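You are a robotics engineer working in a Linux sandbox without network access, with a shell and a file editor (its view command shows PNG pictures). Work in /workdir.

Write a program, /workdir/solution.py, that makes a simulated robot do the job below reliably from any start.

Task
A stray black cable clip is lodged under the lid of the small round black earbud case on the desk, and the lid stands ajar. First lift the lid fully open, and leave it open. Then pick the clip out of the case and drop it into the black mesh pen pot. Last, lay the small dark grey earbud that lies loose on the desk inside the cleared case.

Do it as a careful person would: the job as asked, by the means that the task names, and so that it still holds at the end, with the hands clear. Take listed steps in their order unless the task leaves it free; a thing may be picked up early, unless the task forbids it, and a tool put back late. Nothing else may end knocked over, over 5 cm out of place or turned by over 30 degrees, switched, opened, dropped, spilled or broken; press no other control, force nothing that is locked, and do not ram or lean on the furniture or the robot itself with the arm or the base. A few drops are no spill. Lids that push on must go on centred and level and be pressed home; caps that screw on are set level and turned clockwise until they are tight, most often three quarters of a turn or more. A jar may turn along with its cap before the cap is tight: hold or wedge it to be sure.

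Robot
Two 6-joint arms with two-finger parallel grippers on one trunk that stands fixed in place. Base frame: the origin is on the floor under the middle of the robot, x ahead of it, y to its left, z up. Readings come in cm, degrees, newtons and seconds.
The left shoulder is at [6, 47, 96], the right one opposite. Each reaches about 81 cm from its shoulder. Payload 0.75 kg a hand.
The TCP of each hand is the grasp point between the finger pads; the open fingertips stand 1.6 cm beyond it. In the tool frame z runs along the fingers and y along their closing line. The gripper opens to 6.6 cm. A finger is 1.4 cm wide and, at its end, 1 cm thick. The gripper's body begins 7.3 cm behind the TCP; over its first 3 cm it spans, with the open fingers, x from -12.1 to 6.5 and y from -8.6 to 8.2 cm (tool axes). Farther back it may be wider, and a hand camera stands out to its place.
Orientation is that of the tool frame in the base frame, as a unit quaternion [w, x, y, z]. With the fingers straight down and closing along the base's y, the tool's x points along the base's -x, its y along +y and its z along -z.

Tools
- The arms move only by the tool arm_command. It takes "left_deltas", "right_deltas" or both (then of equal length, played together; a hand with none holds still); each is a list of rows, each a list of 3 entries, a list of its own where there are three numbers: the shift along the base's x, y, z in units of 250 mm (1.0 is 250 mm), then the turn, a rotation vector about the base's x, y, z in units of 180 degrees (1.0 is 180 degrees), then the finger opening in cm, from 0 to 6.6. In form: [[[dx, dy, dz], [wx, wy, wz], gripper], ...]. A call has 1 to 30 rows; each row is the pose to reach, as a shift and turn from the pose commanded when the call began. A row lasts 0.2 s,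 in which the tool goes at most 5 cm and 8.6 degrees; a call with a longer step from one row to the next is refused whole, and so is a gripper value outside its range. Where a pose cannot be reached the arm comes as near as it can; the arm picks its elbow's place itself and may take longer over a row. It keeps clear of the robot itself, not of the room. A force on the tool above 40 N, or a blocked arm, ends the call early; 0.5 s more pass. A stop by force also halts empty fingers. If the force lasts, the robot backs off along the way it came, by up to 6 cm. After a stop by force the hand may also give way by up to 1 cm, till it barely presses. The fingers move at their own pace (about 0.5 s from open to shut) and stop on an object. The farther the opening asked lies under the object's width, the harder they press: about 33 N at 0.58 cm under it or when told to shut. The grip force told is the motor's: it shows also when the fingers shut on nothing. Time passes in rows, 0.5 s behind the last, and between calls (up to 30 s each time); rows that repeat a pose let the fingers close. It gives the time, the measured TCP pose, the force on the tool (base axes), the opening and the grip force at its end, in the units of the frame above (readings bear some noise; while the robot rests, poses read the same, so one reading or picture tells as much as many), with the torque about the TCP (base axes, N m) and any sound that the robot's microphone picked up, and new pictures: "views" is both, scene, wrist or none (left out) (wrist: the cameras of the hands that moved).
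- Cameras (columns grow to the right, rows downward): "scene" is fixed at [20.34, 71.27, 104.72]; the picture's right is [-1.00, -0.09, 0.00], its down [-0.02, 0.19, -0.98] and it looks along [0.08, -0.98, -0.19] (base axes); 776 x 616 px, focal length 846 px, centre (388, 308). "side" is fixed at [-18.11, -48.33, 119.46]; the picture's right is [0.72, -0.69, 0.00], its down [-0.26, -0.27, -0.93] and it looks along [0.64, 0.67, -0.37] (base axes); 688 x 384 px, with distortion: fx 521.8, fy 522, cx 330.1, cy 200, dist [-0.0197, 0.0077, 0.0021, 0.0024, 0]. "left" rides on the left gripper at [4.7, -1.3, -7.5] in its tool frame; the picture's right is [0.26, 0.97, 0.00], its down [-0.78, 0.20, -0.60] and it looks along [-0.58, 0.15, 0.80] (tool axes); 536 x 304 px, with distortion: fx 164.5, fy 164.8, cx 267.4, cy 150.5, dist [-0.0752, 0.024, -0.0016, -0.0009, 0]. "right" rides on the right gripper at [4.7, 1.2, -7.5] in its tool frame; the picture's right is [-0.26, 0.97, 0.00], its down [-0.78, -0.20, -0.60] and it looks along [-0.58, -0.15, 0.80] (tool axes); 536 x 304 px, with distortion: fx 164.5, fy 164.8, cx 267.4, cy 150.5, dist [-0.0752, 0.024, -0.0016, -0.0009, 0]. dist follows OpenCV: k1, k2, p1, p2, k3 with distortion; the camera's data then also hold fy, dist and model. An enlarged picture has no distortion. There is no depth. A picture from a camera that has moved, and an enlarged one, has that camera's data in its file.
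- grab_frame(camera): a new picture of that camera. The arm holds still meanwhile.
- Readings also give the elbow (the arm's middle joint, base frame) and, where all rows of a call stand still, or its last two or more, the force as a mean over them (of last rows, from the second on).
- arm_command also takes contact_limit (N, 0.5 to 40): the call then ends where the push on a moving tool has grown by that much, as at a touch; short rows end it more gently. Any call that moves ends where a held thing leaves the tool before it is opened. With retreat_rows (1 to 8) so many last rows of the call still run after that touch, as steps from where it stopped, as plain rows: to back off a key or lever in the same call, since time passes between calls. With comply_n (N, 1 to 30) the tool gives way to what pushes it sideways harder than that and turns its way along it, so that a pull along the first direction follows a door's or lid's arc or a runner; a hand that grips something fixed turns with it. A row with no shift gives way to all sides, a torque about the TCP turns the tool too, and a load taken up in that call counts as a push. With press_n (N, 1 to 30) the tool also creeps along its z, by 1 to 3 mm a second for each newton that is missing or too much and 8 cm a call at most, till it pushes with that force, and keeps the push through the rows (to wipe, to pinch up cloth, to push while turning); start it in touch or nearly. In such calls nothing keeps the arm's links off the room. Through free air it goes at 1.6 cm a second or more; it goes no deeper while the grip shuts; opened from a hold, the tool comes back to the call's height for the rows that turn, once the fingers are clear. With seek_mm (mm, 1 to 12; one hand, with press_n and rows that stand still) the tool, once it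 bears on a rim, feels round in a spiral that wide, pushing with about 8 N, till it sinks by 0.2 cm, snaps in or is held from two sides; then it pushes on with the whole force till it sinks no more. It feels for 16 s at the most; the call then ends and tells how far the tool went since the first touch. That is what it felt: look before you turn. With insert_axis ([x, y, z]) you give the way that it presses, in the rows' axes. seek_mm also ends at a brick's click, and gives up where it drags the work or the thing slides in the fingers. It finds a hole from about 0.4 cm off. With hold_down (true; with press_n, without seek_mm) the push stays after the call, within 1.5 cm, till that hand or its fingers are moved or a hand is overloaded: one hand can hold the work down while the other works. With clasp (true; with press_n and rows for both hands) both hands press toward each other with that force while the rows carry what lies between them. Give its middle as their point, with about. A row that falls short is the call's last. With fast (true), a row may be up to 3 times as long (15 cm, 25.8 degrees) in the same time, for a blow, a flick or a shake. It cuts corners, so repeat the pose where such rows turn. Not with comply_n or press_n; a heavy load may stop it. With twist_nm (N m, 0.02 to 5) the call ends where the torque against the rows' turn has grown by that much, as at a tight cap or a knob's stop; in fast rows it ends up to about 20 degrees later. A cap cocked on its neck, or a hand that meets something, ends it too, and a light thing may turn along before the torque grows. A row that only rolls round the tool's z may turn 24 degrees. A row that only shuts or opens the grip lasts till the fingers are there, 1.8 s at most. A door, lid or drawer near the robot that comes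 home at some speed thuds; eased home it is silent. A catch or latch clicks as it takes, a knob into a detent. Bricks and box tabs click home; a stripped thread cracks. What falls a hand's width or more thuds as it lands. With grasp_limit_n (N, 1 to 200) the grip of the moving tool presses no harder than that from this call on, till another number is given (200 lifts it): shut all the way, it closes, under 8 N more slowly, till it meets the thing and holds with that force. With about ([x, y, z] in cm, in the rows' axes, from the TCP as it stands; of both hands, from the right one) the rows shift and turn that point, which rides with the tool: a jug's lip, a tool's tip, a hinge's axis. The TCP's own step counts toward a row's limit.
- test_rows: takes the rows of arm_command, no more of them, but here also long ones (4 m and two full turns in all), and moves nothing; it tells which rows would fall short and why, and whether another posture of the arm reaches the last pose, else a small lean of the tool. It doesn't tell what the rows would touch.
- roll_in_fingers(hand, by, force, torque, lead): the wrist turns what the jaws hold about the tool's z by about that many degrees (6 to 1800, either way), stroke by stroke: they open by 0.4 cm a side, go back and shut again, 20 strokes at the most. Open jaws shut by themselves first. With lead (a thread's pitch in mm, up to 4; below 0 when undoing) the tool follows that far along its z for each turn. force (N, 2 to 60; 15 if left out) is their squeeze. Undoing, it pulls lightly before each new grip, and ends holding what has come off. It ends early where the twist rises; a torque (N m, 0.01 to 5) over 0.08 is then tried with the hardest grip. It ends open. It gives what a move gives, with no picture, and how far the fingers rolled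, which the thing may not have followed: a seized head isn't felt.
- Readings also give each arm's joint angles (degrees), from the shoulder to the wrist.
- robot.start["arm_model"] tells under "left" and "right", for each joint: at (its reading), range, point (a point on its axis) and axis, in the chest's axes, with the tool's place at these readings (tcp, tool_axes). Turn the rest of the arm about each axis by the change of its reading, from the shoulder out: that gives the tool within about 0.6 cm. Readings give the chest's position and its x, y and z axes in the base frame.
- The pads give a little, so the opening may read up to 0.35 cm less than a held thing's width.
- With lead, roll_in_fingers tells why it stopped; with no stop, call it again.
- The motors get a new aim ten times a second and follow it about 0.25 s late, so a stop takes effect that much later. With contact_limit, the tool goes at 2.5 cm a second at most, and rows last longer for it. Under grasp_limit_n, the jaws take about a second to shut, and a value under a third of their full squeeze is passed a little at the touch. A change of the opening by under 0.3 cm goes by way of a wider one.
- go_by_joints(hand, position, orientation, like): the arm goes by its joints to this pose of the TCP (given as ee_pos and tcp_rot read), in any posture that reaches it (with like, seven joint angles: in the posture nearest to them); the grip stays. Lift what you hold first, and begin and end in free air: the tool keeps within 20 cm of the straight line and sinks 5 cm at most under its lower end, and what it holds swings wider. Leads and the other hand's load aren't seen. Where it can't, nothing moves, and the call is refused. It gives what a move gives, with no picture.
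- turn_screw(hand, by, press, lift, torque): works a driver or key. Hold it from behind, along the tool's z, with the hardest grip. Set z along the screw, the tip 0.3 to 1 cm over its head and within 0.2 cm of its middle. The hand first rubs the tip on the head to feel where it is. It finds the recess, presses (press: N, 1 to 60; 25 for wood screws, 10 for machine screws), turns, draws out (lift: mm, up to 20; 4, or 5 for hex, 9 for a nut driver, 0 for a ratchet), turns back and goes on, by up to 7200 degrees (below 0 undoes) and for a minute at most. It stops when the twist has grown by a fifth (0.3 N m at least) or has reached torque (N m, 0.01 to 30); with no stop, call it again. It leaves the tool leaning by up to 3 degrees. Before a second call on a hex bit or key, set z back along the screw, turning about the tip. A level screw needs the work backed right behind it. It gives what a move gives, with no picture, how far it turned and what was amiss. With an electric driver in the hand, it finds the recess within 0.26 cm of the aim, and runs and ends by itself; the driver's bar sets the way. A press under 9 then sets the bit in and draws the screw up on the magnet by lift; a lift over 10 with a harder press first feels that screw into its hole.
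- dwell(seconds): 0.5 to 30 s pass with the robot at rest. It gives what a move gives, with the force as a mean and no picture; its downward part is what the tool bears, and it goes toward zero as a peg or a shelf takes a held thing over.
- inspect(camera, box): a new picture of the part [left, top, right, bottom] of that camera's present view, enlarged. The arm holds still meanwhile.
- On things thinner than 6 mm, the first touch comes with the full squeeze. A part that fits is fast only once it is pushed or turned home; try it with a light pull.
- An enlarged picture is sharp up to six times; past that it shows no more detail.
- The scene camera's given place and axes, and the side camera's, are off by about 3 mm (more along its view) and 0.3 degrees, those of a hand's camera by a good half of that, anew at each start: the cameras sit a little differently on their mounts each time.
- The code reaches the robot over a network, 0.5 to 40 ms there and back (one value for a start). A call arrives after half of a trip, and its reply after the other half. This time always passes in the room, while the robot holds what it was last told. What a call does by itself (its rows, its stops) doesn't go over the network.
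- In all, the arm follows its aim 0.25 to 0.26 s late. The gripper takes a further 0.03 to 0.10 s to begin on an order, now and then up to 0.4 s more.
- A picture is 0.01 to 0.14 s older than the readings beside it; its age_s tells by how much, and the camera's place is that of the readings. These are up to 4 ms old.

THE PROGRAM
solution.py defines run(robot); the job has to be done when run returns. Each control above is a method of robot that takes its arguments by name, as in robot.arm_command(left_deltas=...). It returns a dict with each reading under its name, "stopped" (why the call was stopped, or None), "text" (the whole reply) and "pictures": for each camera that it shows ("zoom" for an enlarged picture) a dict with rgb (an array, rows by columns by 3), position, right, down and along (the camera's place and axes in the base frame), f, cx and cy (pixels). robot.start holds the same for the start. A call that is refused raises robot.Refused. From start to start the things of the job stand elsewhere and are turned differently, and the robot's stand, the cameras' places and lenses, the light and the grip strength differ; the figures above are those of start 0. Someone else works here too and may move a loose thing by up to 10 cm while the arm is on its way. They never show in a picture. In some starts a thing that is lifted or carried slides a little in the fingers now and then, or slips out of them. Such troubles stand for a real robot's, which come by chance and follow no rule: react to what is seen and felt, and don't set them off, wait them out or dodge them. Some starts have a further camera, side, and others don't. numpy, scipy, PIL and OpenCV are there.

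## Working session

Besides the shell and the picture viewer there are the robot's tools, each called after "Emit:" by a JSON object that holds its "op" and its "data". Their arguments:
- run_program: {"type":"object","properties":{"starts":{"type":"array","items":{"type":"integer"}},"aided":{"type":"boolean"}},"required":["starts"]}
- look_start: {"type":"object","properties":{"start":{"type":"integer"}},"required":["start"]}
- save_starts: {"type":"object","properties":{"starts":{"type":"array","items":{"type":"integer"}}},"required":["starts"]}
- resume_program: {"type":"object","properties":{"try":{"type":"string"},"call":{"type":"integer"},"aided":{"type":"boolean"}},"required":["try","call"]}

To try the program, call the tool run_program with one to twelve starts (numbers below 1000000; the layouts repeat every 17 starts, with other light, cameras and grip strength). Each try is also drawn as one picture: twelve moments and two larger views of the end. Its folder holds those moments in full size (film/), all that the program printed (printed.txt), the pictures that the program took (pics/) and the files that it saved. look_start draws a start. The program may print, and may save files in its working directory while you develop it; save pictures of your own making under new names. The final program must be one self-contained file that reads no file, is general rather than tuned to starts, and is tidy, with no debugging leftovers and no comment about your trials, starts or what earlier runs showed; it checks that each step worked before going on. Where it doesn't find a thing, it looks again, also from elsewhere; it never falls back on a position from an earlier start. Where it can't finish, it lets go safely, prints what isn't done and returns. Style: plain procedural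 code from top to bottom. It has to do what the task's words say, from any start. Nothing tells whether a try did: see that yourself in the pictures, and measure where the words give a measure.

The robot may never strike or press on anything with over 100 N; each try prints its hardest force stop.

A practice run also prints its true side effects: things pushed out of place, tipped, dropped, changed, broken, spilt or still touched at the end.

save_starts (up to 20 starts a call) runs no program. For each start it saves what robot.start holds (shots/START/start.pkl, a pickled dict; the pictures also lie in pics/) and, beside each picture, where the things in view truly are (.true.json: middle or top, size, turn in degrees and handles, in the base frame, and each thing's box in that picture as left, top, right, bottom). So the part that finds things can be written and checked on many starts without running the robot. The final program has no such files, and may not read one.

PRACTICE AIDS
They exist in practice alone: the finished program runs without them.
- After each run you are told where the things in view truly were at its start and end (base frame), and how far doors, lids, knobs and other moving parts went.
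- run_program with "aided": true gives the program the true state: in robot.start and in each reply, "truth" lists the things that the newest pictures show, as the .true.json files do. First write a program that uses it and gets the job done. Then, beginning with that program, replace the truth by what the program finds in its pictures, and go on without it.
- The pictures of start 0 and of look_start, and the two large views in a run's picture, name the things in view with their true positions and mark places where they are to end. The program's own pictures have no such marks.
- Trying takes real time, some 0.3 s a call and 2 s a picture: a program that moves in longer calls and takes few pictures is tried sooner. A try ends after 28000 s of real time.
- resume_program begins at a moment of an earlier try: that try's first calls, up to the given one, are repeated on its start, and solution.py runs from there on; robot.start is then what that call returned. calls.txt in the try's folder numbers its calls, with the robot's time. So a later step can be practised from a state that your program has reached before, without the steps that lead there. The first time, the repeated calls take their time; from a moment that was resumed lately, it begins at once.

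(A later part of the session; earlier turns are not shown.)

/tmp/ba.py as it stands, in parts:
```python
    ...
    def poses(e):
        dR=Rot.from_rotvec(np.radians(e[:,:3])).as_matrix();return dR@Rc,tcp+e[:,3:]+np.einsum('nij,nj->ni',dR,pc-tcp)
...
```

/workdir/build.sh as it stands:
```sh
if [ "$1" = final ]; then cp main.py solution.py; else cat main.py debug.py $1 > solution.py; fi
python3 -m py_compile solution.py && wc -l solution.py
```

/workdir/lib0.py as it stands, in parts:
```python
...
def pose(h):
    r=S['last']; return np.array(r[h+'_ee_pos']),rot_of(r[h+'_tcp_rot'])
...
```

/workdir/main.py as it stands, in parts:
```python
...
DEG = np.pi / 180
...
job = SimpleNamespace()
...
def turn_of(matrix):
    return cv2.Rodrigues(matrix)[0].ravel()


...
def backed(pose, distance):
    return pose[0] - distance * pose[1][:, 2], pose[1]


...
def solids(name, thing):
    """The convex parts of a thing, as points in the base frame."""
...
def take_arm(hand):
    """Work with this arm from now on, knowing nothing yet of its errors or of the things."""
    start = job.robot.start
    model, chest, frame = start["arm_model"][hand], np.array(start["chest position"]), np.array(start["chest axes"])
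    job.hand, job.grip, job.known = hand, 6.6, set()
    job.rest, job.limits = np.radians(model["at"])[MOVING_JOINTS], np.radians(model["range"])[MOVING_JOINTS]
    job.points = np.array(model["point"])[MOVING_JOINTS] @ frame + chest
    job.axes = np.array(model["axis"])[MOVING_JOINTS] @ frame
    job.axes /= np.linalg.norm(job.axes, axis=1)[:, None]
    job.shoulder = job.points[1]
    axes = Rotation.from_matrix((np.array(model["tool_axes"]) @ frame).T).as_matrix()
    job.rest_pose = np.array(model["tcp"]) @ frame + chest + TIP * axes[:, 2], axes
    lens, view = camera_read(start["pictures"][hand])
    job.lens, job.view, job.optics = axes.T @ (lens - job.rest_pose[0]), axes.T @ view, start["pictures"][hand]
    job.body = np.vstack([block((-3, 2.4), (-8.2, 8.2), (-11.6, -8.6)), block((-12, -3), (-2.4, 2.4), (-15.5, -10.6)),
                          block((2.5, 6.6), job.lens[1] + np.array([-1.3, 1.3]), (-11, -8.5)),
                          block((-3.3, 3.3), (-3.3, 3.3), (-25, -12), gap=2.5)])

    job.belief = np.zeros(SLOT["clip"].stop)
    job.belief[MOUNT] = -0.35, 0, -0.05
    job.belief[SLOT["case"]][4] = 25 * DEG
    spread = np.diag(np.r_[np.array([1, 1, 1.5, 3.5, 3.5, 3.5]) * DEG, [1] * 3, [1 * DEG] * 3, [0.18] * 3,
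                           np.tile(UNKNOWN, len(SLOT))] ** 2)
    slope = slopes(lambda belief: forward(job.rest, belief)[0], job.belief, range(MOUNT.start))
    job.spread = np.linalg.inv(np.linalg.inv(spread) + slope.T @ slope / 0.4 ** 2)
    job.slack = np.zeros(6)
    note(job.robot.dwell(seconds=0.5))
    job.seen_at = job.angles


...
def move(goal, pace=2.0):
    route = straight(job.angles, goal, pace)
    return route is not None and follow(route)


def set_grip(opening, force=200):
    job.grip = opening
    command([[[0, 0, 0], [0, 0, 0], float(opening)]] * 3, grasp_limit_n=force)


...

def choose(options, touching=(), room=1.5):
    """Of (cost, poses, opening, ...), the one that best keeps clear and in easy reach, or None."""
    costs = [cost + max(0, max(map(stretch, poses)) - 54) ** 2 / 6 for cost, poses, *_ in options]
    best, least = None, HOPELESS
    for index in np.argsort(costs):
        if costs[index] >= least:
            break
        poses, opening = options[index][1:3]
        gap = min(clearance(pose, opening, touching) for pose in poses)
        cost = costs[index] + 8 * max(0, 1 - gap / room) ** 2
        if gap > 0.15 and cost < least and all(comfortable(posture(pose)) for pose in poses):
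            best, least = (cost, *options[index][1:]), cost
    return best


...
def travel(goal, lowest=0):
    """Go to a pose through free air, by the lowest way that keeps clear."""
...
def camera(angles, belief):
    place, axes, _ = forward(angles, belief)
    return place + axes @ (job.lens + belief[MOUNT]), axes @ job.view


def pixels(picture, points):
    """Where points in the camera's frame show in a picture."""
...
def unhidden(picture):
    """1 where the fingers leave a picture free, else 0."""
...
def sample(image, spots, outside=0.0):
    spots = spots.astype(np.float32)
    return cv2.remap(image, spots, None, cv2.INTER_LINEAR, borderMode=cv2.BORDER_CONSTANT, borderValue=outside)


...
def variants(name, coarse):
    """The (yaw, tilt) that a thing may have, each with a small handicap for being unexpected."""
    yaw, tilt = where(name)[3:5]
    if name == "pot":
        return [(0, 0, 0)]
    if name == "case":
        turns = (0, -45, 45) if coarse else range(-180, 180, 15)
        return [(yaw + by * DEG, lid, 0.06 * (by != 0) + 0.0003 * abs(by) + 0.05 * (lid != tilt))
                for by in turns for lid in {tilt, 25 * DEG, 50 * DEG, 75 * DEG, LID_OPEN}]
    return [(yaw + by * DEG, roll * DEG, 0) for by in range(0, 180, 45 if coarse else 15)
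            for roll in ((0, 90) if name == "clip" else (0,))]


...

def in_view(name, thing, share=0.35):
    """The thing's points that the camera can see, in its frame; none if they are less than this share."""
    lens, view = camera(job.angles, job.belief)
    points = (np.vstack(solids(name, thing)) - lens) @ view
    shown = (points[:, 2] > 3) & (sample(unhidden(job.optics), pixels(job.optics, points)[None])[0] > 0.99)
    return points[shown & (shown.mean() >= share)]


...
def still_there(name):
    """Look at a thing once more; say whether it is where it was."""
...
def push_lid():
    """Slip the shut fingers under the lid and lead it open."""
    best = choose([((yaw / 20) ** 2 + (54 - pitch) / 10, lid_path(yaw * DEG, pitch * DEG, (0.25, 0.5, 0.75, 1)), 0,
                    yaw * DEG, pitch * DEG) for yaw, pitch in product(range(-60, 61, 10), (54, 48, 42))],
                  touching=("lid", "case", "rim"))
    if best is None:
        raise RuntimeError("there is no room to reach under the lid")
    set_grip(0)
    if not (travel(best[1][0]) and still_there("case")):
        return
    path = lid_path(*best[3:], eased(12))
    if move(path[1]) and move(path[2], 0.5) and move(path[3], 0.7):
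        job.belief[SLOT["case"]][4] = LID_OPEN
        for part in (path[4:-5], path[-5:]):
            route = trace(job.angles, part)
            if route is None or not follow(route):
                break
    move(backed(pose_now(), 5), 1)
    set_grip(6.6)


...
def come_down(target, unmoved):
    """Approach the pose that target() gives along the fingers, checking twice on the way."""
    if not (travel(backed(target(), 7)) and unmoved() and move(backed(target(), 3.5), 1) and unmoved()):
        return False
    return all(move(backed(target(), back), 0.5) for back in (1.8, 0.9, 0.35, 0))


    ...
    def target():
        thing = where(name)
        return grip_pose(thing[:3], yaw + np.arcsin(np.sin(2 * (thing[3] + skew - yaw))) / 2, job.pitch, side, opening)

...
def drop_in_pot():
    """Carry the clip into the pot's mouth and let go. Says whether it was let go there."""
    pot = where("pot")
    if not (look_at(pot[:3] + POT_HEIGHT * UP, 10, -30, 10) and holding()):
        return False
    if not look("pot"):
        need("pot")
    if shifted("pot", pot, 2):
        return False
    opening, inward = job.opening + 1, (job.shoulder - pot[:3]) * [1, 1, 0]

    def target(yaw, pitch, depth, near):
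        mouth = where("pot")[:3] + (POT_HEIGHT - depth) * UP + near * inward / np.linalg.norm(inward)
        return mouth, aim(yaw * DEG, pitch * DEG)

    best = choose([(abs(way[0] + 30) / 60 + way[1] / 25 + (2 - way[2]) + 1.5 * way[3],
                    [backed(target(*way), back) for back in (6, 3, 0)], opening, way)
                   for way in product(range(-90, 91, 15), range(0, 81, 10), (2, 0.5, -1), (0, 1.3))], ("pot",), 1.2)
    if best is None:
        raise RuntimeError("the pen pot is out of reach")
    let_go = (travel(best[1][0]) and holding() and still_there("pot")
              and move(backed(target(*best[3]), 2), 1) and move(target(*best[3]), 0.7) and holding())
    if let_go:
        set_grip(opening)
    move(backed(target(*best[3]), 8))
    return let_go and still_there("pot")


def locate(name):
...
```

View /tmp/a.png

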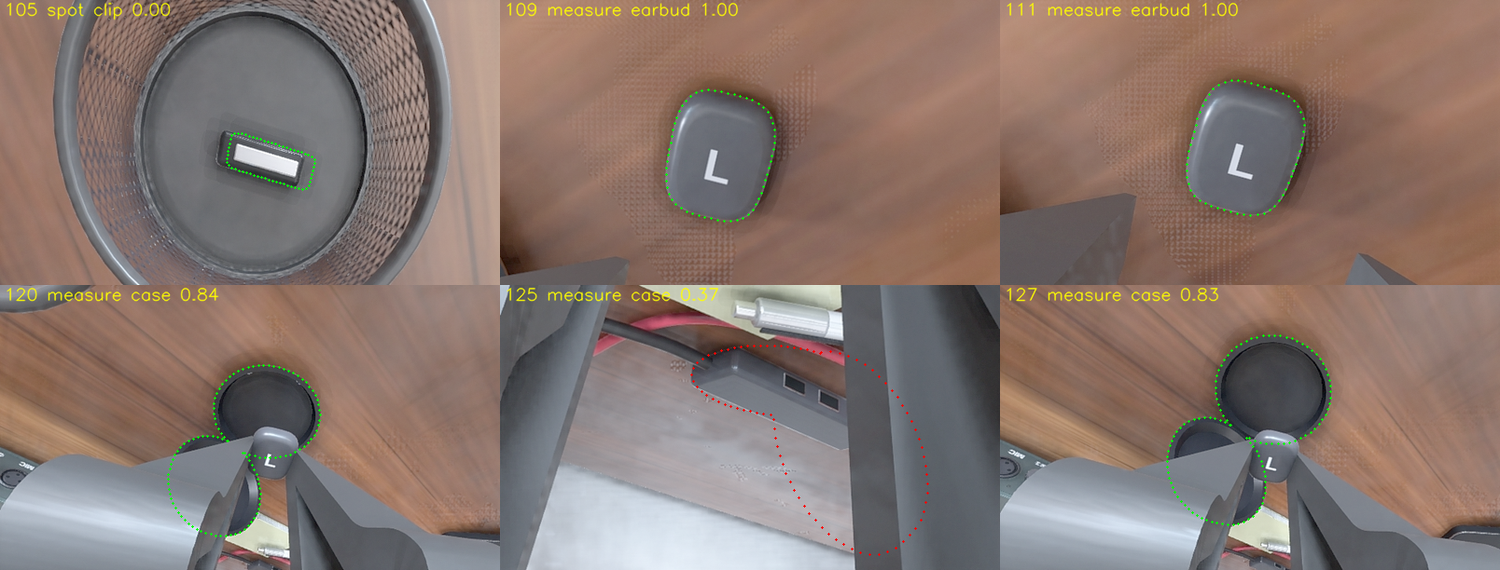

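```bash
cd /workdir; cp main.py main_v2.py; python3 - <<'E'
s=open('main.py').read()
def rep(a,b):
    global s
    assert s.count(a)==1,(s.count(a),a)
    s=s.replace(a,b)
rep('''    """The thing's points that the camera can see, in its frame; none if they are less than this share."""
    lens, view = camera(job.angles, job.belief)
    points = (np.vstack(solids(name, thing)) - lens) @ view
    shown = (points[:, 2] > 3) & (sample(unhidden(job.optics), pixels(job.optics, points)[None])[0] > 0.99)
    return points[shown & (shown.mean() >= share)]
''','''    """The thing's points that the camera can see, in its frame; none unless a part shows by this share."""
    (lens, view), free = camera(job.angles, job.belief), unhidden(job.optics)
    parts = [(part - lens) @ view for part in solids(name, thing)]
    shown = [(part[:, 2] > 3) & (sample(free, pixels(job.optics, part)[None])[0] > 0.99) for part in parts]
    return np.vstack(parts)[np.concatenate(shown) & (max(map(np.mean, shown)) >= share)]
''')
rep("def in_view(name, thing, share=0.35):","def in_view(name, thing, share=0.4):")
rep('''    costs = [cost + max(0, max(map(stretch, poses)) - 54) ** 2 / 6 for cost, poses, *_ in options]
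''','''    costs = [cost + max(0, max(map(stretch, poses)) - 54) ** 2 / 6 + 0.6 * times_missed(poses[-1])
             for cost, poses, *_ in options]
''')
rep('''def choose(options, touching=(), room=1.5):''','''def times_missed(pose):
    """How often an approach much like this one has been broken off."""
    return sum(np.linalg.norm(pose[0] - place) < 1.5 and np.linalg.norm(turn_of(pose[1] @ axes.T)) < 20 * DEG
               for place, axes in job.missed)


def choose(options, touching=(), room=1.5):''')
rep('''    if not (travel(backed(target(), 7)) and unmoved() and move(backed(target(), 3.5), 1) and unmoved()):
        return False
    return all(move(backed(target(), back), 0.5) for back in (1.8, 0.9, 0.35, 0))
''','''    planned = target()
    if (travel(backed(target(), 7)) and unmoved() and move(backed(target(), 3.5), 1) and unmoved()
            and all(move(backed(target(), back), 0.5) for back in (1.8, 0.9, 0.35, 0))):
        return True
    job.missed.append(planned)
    return False
''')
rep('''    if not (travel(best[1][0]) and still_there("case")):
        return
''','''    if not (travel(best[1][0]) and still_there("case")):
        job.missed.append(best[1][-1])
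        return
''')
rep('''    if let_go:
        set_grip(opening)
    move(backed(target(*best[3]), 8))
''','''    if let_go:
        set_grip(opening)
    else:
        job.missed.append(best[1][-1])
    move(backed(target(*best[3]), 8))
''')
rep("job.hand, job.grip, job.known = hand, 6.6, set()","job.hand, job.grip, job.known, job.missed = hand, 6.6, set(), []")
rep("0.6 * times_missed","1.5 * times_missed")
open('main.py','w').write(s)
E
sh build.sh; sed -n '/\[ 2[0-9] /,/\[ 47 /p' runs/013_start7/log.txt | cut -c1-200 | head -70; grep -B6 -A3 "TRUTH moved left earbud \[31" runs/012_start0/log.txt | cut -c1-200 | head -30
```

```text
1126 solution.py
[ 20   26.3] measure case OK score 0.67 q 0.95 misfit 7/12 [45.03 17.09 75.3  -7.07 25.46 -0.01] err [ 0.03 -0.11] yaw 0.0 lid 24.8 off [-0.21 -0.33  0.38  1.16  0.52 -3.53] sh [0.16 0.09 0.51]
[ 21   26.3] measure pot OK score 0.54 q 0.89 misfit 10/19 [ 46.11   7.53  75.3  -21.79   0.     0.01] err [ 0.21 -0.07] off [-0.18  0.04  0.28  0.67  0.5  -2.57] sh [0.17 0.05 0.28]
[ 22   26.3] measure earbud OK score 0.65 q 1.00 misfit 1/2 [ 55.38   9.85  75.3  132.38   0.     0.  ] err [ 0.18 -0.05] yaw 133.0 off [-0.14  0.04  0.31  0.66  0.39 -2.6 ] sh [0.16 0.08 0.3 ]
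[ 23   26.3] fingers False q 0.30 [-0.54  0.06  0.32]
[ 25   35.1] travel True to [37.44 12.61 90.89] miss [-0.06 -0.   -0.04] rot 0.2 F [10.0, -18.6, -1.2] open 6.57 stretch 47.4 q [ 62.  24.  88. -32.  70. 105.]
[ 26   35.1] measure case OK score 0.77 q 0.99 misfit 5/11 [45.15 17.04 75.3  -3.82 24.89 -0.01] err [ 0.15 -0.16] yaw 0.0 lid 24.8 off [ 0.03  0.21  0.56  0.8  -0.29 -3.15] sh [0.15 0.01 0.5 ]
[ 27   35.1] measure pot OK score 0.51 q 0.86 misfit 4/12 [ 45.86   7.46  75.3  -18.18   0.     0.02] err [-0.04 -0.14] off [-0.3  -0.1  -0.03  1.08  0.12 -3.22] sh [0.06 0.04 0.36]
[ 28   35.1] measure earbud OK score 0.38 q 0.72 misfit 5/11 [ 55.19   9.78  75.3  134.     0.     0.  ] err [-0.01 -0.12] yaw 133.0 off [-0.31 -0.02 -0.1   0.97  0.21 -2.99] sh [0.07 0.02 0.3 ]
[ 29   35.1] fingers False q 0.16 [-0.54  0.06  0.31]
[ 30   40.2]    TRUTH moved pen pot [45.9, 7.6, 80.2] -> [49.9, -1.0, 80.2] yaw 3.0 5.0 tilt 0
[ 30   40.2] travel True to [36.8  17.08 85.26] miss [ 0.11  0.02 -0.02] rot 0.4 F [6.2, -13.3, -6.6] open 6.57 stretch 34.9 q [ 61.  15. 121. -63.  39. 113.]
[ 31   40.2] measure case OK score 0.86 q 0.88 misfit 11/13 [45.16 17.07 75.3  -2.5  24.78 -0.02] err [ 0.16 -0.13] yaw 0.0 lid 24.8 off [-0.27 -0.   -0.02  0.85  0.19 -3.1 ] sh [0.04 0.04 0.27]
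[ 32   40.2] measure pot no score -0.31 q 0.00 misfit -1/-1 at [45.98  7.49]
[ 33   40.2] measure earbud OK score 0.32 q 0.97 misfit 1/2 [ 55.19   9.73  75.3  133.8    0.     0.  ] err [-0.01 -0.17] yaw 133.0 off [-0.26  0.01 -0.19  0.93  0.36 -3.11] sh [-0.02  0.04  0.19]
[ 34   40.2] fingers True q 0.54 [-0.56  0.06  0.34]
[ 34   40.2] -- survey -> None
[ 34   40.2] == make_way
[ 34   40.2] == barred
[ 34   40.2] choose None
[ 34   40.2] choose ('cost 13.1 gap 0.18', (np.float64(3.5593815604040486), [np.float64(4.9530231329521115), 0.8377580409572782, 0.0, np.float64(3.5593815604040486)]))
[ 34   40.2] -- barred -> True
[ 34   40.2] == bare_spot
[ 35   48.9] travel True to [42.14 17.85 93.03] miss [-0.07  0.02  0.16] rot 0.4 F [-13.3, 10.6, -3.9] open 6.57 stretch 46.6 q [41. 16. 91. -6. 63. 31.]
[ 36   48.9] -- bare_spot -> [48.41 24.9  75.3 ]
[ 36   48.9] == pick earbud
[ 36   48.9] choose ('cost 13.1 gap 0.18', (np.float64(3.5593815604040486), [np.float64(4.9530231329521115), 0.8377580409572782, 0.0, np.float64(3.5593815604040486)]))
[ 37   51.5] grip 3.56 -> 3.6 0.1
[ 39   61.0] travel True to [54.04 14.45 80.45] miss [0.19 0.08 0.08] rot 0.4 F [-13.4, 7.3, 6.0] open 3.6 stretch 47.4 q [  21.   42.   88.   69.   41. -105.]
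[ 40   61.0] measure earbud OK score 0.64 q 0.98 misfit 2/3 [ 55.2    9.72  75.3  133.66   0.     0.  ] err [ 0.   -0.18] yaw 133.0 off [-0.33 -0.04 -0.04  1.    0.62 -2.93] sh [-0.08  0.08  0.27]
[ 41   63.4] move True to [54.67 11.92 78.1 ] miss [-0.07 -0.15 -0.03] rot 0.4 F [-14.8, 7.6, 7.2] open 3.6 stretch 49.0
[ 42   63.4] measure earbud OK score 0.62 q 0.82 misfit 8/2688 [ 55.2    9.62  75.3  247.81   0.    -0.  ] err [ 0.   -0.28] yaw 133.0 off [-0.29 -0.04 -0.16  0.99  0.61 -3.14] sh [-0.13  0.11  0.2 ]
[ 43   66.1] move True to [53.96 14.27 80.4 ] miss [-0.06  0.02 -0.61] rot 0.7 F [16.1, -5.8, -10.4] open 3.6 stretch 47.4
[ 43   66.1] -- pick -> False
[ 43   66.1] == locate earbud
[ 44   67.9] grip 6.6 -> 6.6 0.0
[ 44   67.9] == check_case
[ 46   76.5] travel True to [43.48 17.47 86.15] miss [-0.02  0.1   0.02] rot 0.2 F [10.7, -8.3, -6.2] open 6.6 stretch 45.7 q [41. 24. 93. -6. 54. 31.]
[ 47   76.5] measure case OK score 0.72 q 0.97 misfit 4/4 [45.16 17.01 75.3  -2.64 24.8  -0.02] err [ 0.16 -0.19] yaw 0.0 lid 24.8 off [-0.32 -0.1  -0.21  1.18  0.41 -2.98] sh [-0.19  0.11  0.18]
[ 67  118.8] == stow_earbud
[ 67  118.8] == pick earbud
[ 67  118.8] choose ('cost 3.0 gap 1.88', (np.float64(3.4299999999999993), [np.float64(-0.10634523377134916), 0.2792526803190927, -0.12217304763960307, np.float64(3.4299999999999993)]))
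[ 68  121.6] grip 3.43 -> 3.47 0.0
[ 69  125.8] travel True to [30.1  -7.14 82.41] miss [ 0.13  0.04 -0.21] rot 1.0 F [-8.7, 26.8, -0.1] open 3.47 stretch 54.8 q [ 70.  49.  57. -14.  63.  72.]
[ 70  125.8] measure earbud OK score 0.62 q 1.00 misfit 1/2 [31.67 -8.14 75.3  -5.19  0.   -0.  ] err [0.67 1.26] yaw -5.0 off [-0.58 -0.38  1.52  0.7  -3.12 -2.28] sh [-0.94  0.43  0.37]
[ 71  128.1]    TRUTH moved left earbud [31.0, -9.4, 75.6] -> [37.3, -4.4, 75.6] yaw -5.0 -1.0 tilt 0
[ 71  128.1] move True to [30.96 -7.65 79.07] miss [-0.13  0.05  0.08] rot 0.3 F [-10.3, 23.7, 2.9] open 3.47 stretch 55.0
[ 72  128.1] measure earbud no score -0.07 q 0.23 misfit 1/1 at [31.67 -8.14]
[ 72  128.1] == search ['earbud']
```

```bash
cd /workdir; python3 - <<'E'
s=open('main.py').read()
def rep(a,b):
    global s
    assert s.count(a)==1,(s.count(a),a)
    s=s.replace(a,b)
rep('''    return [(yaw + by * DEG, roll * DEG, 0) for by in range(0, 180, 45 if coarse else 15)
            for roll in ((0, 90) if name == "clip" else (0,))]
''','''    return [(yaw + by * DEG, roll * DEG, 0.05 * np.sin(by * DEG) * (name in job.known))
            for by in range(0, 180, 45 if coarse else 15) for roll in ((0, 90) if name == "clip" else (0,))]
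''')
open('main.py','w').write(s)
E
sh build.sh
```

```text
1126 solution.py
```

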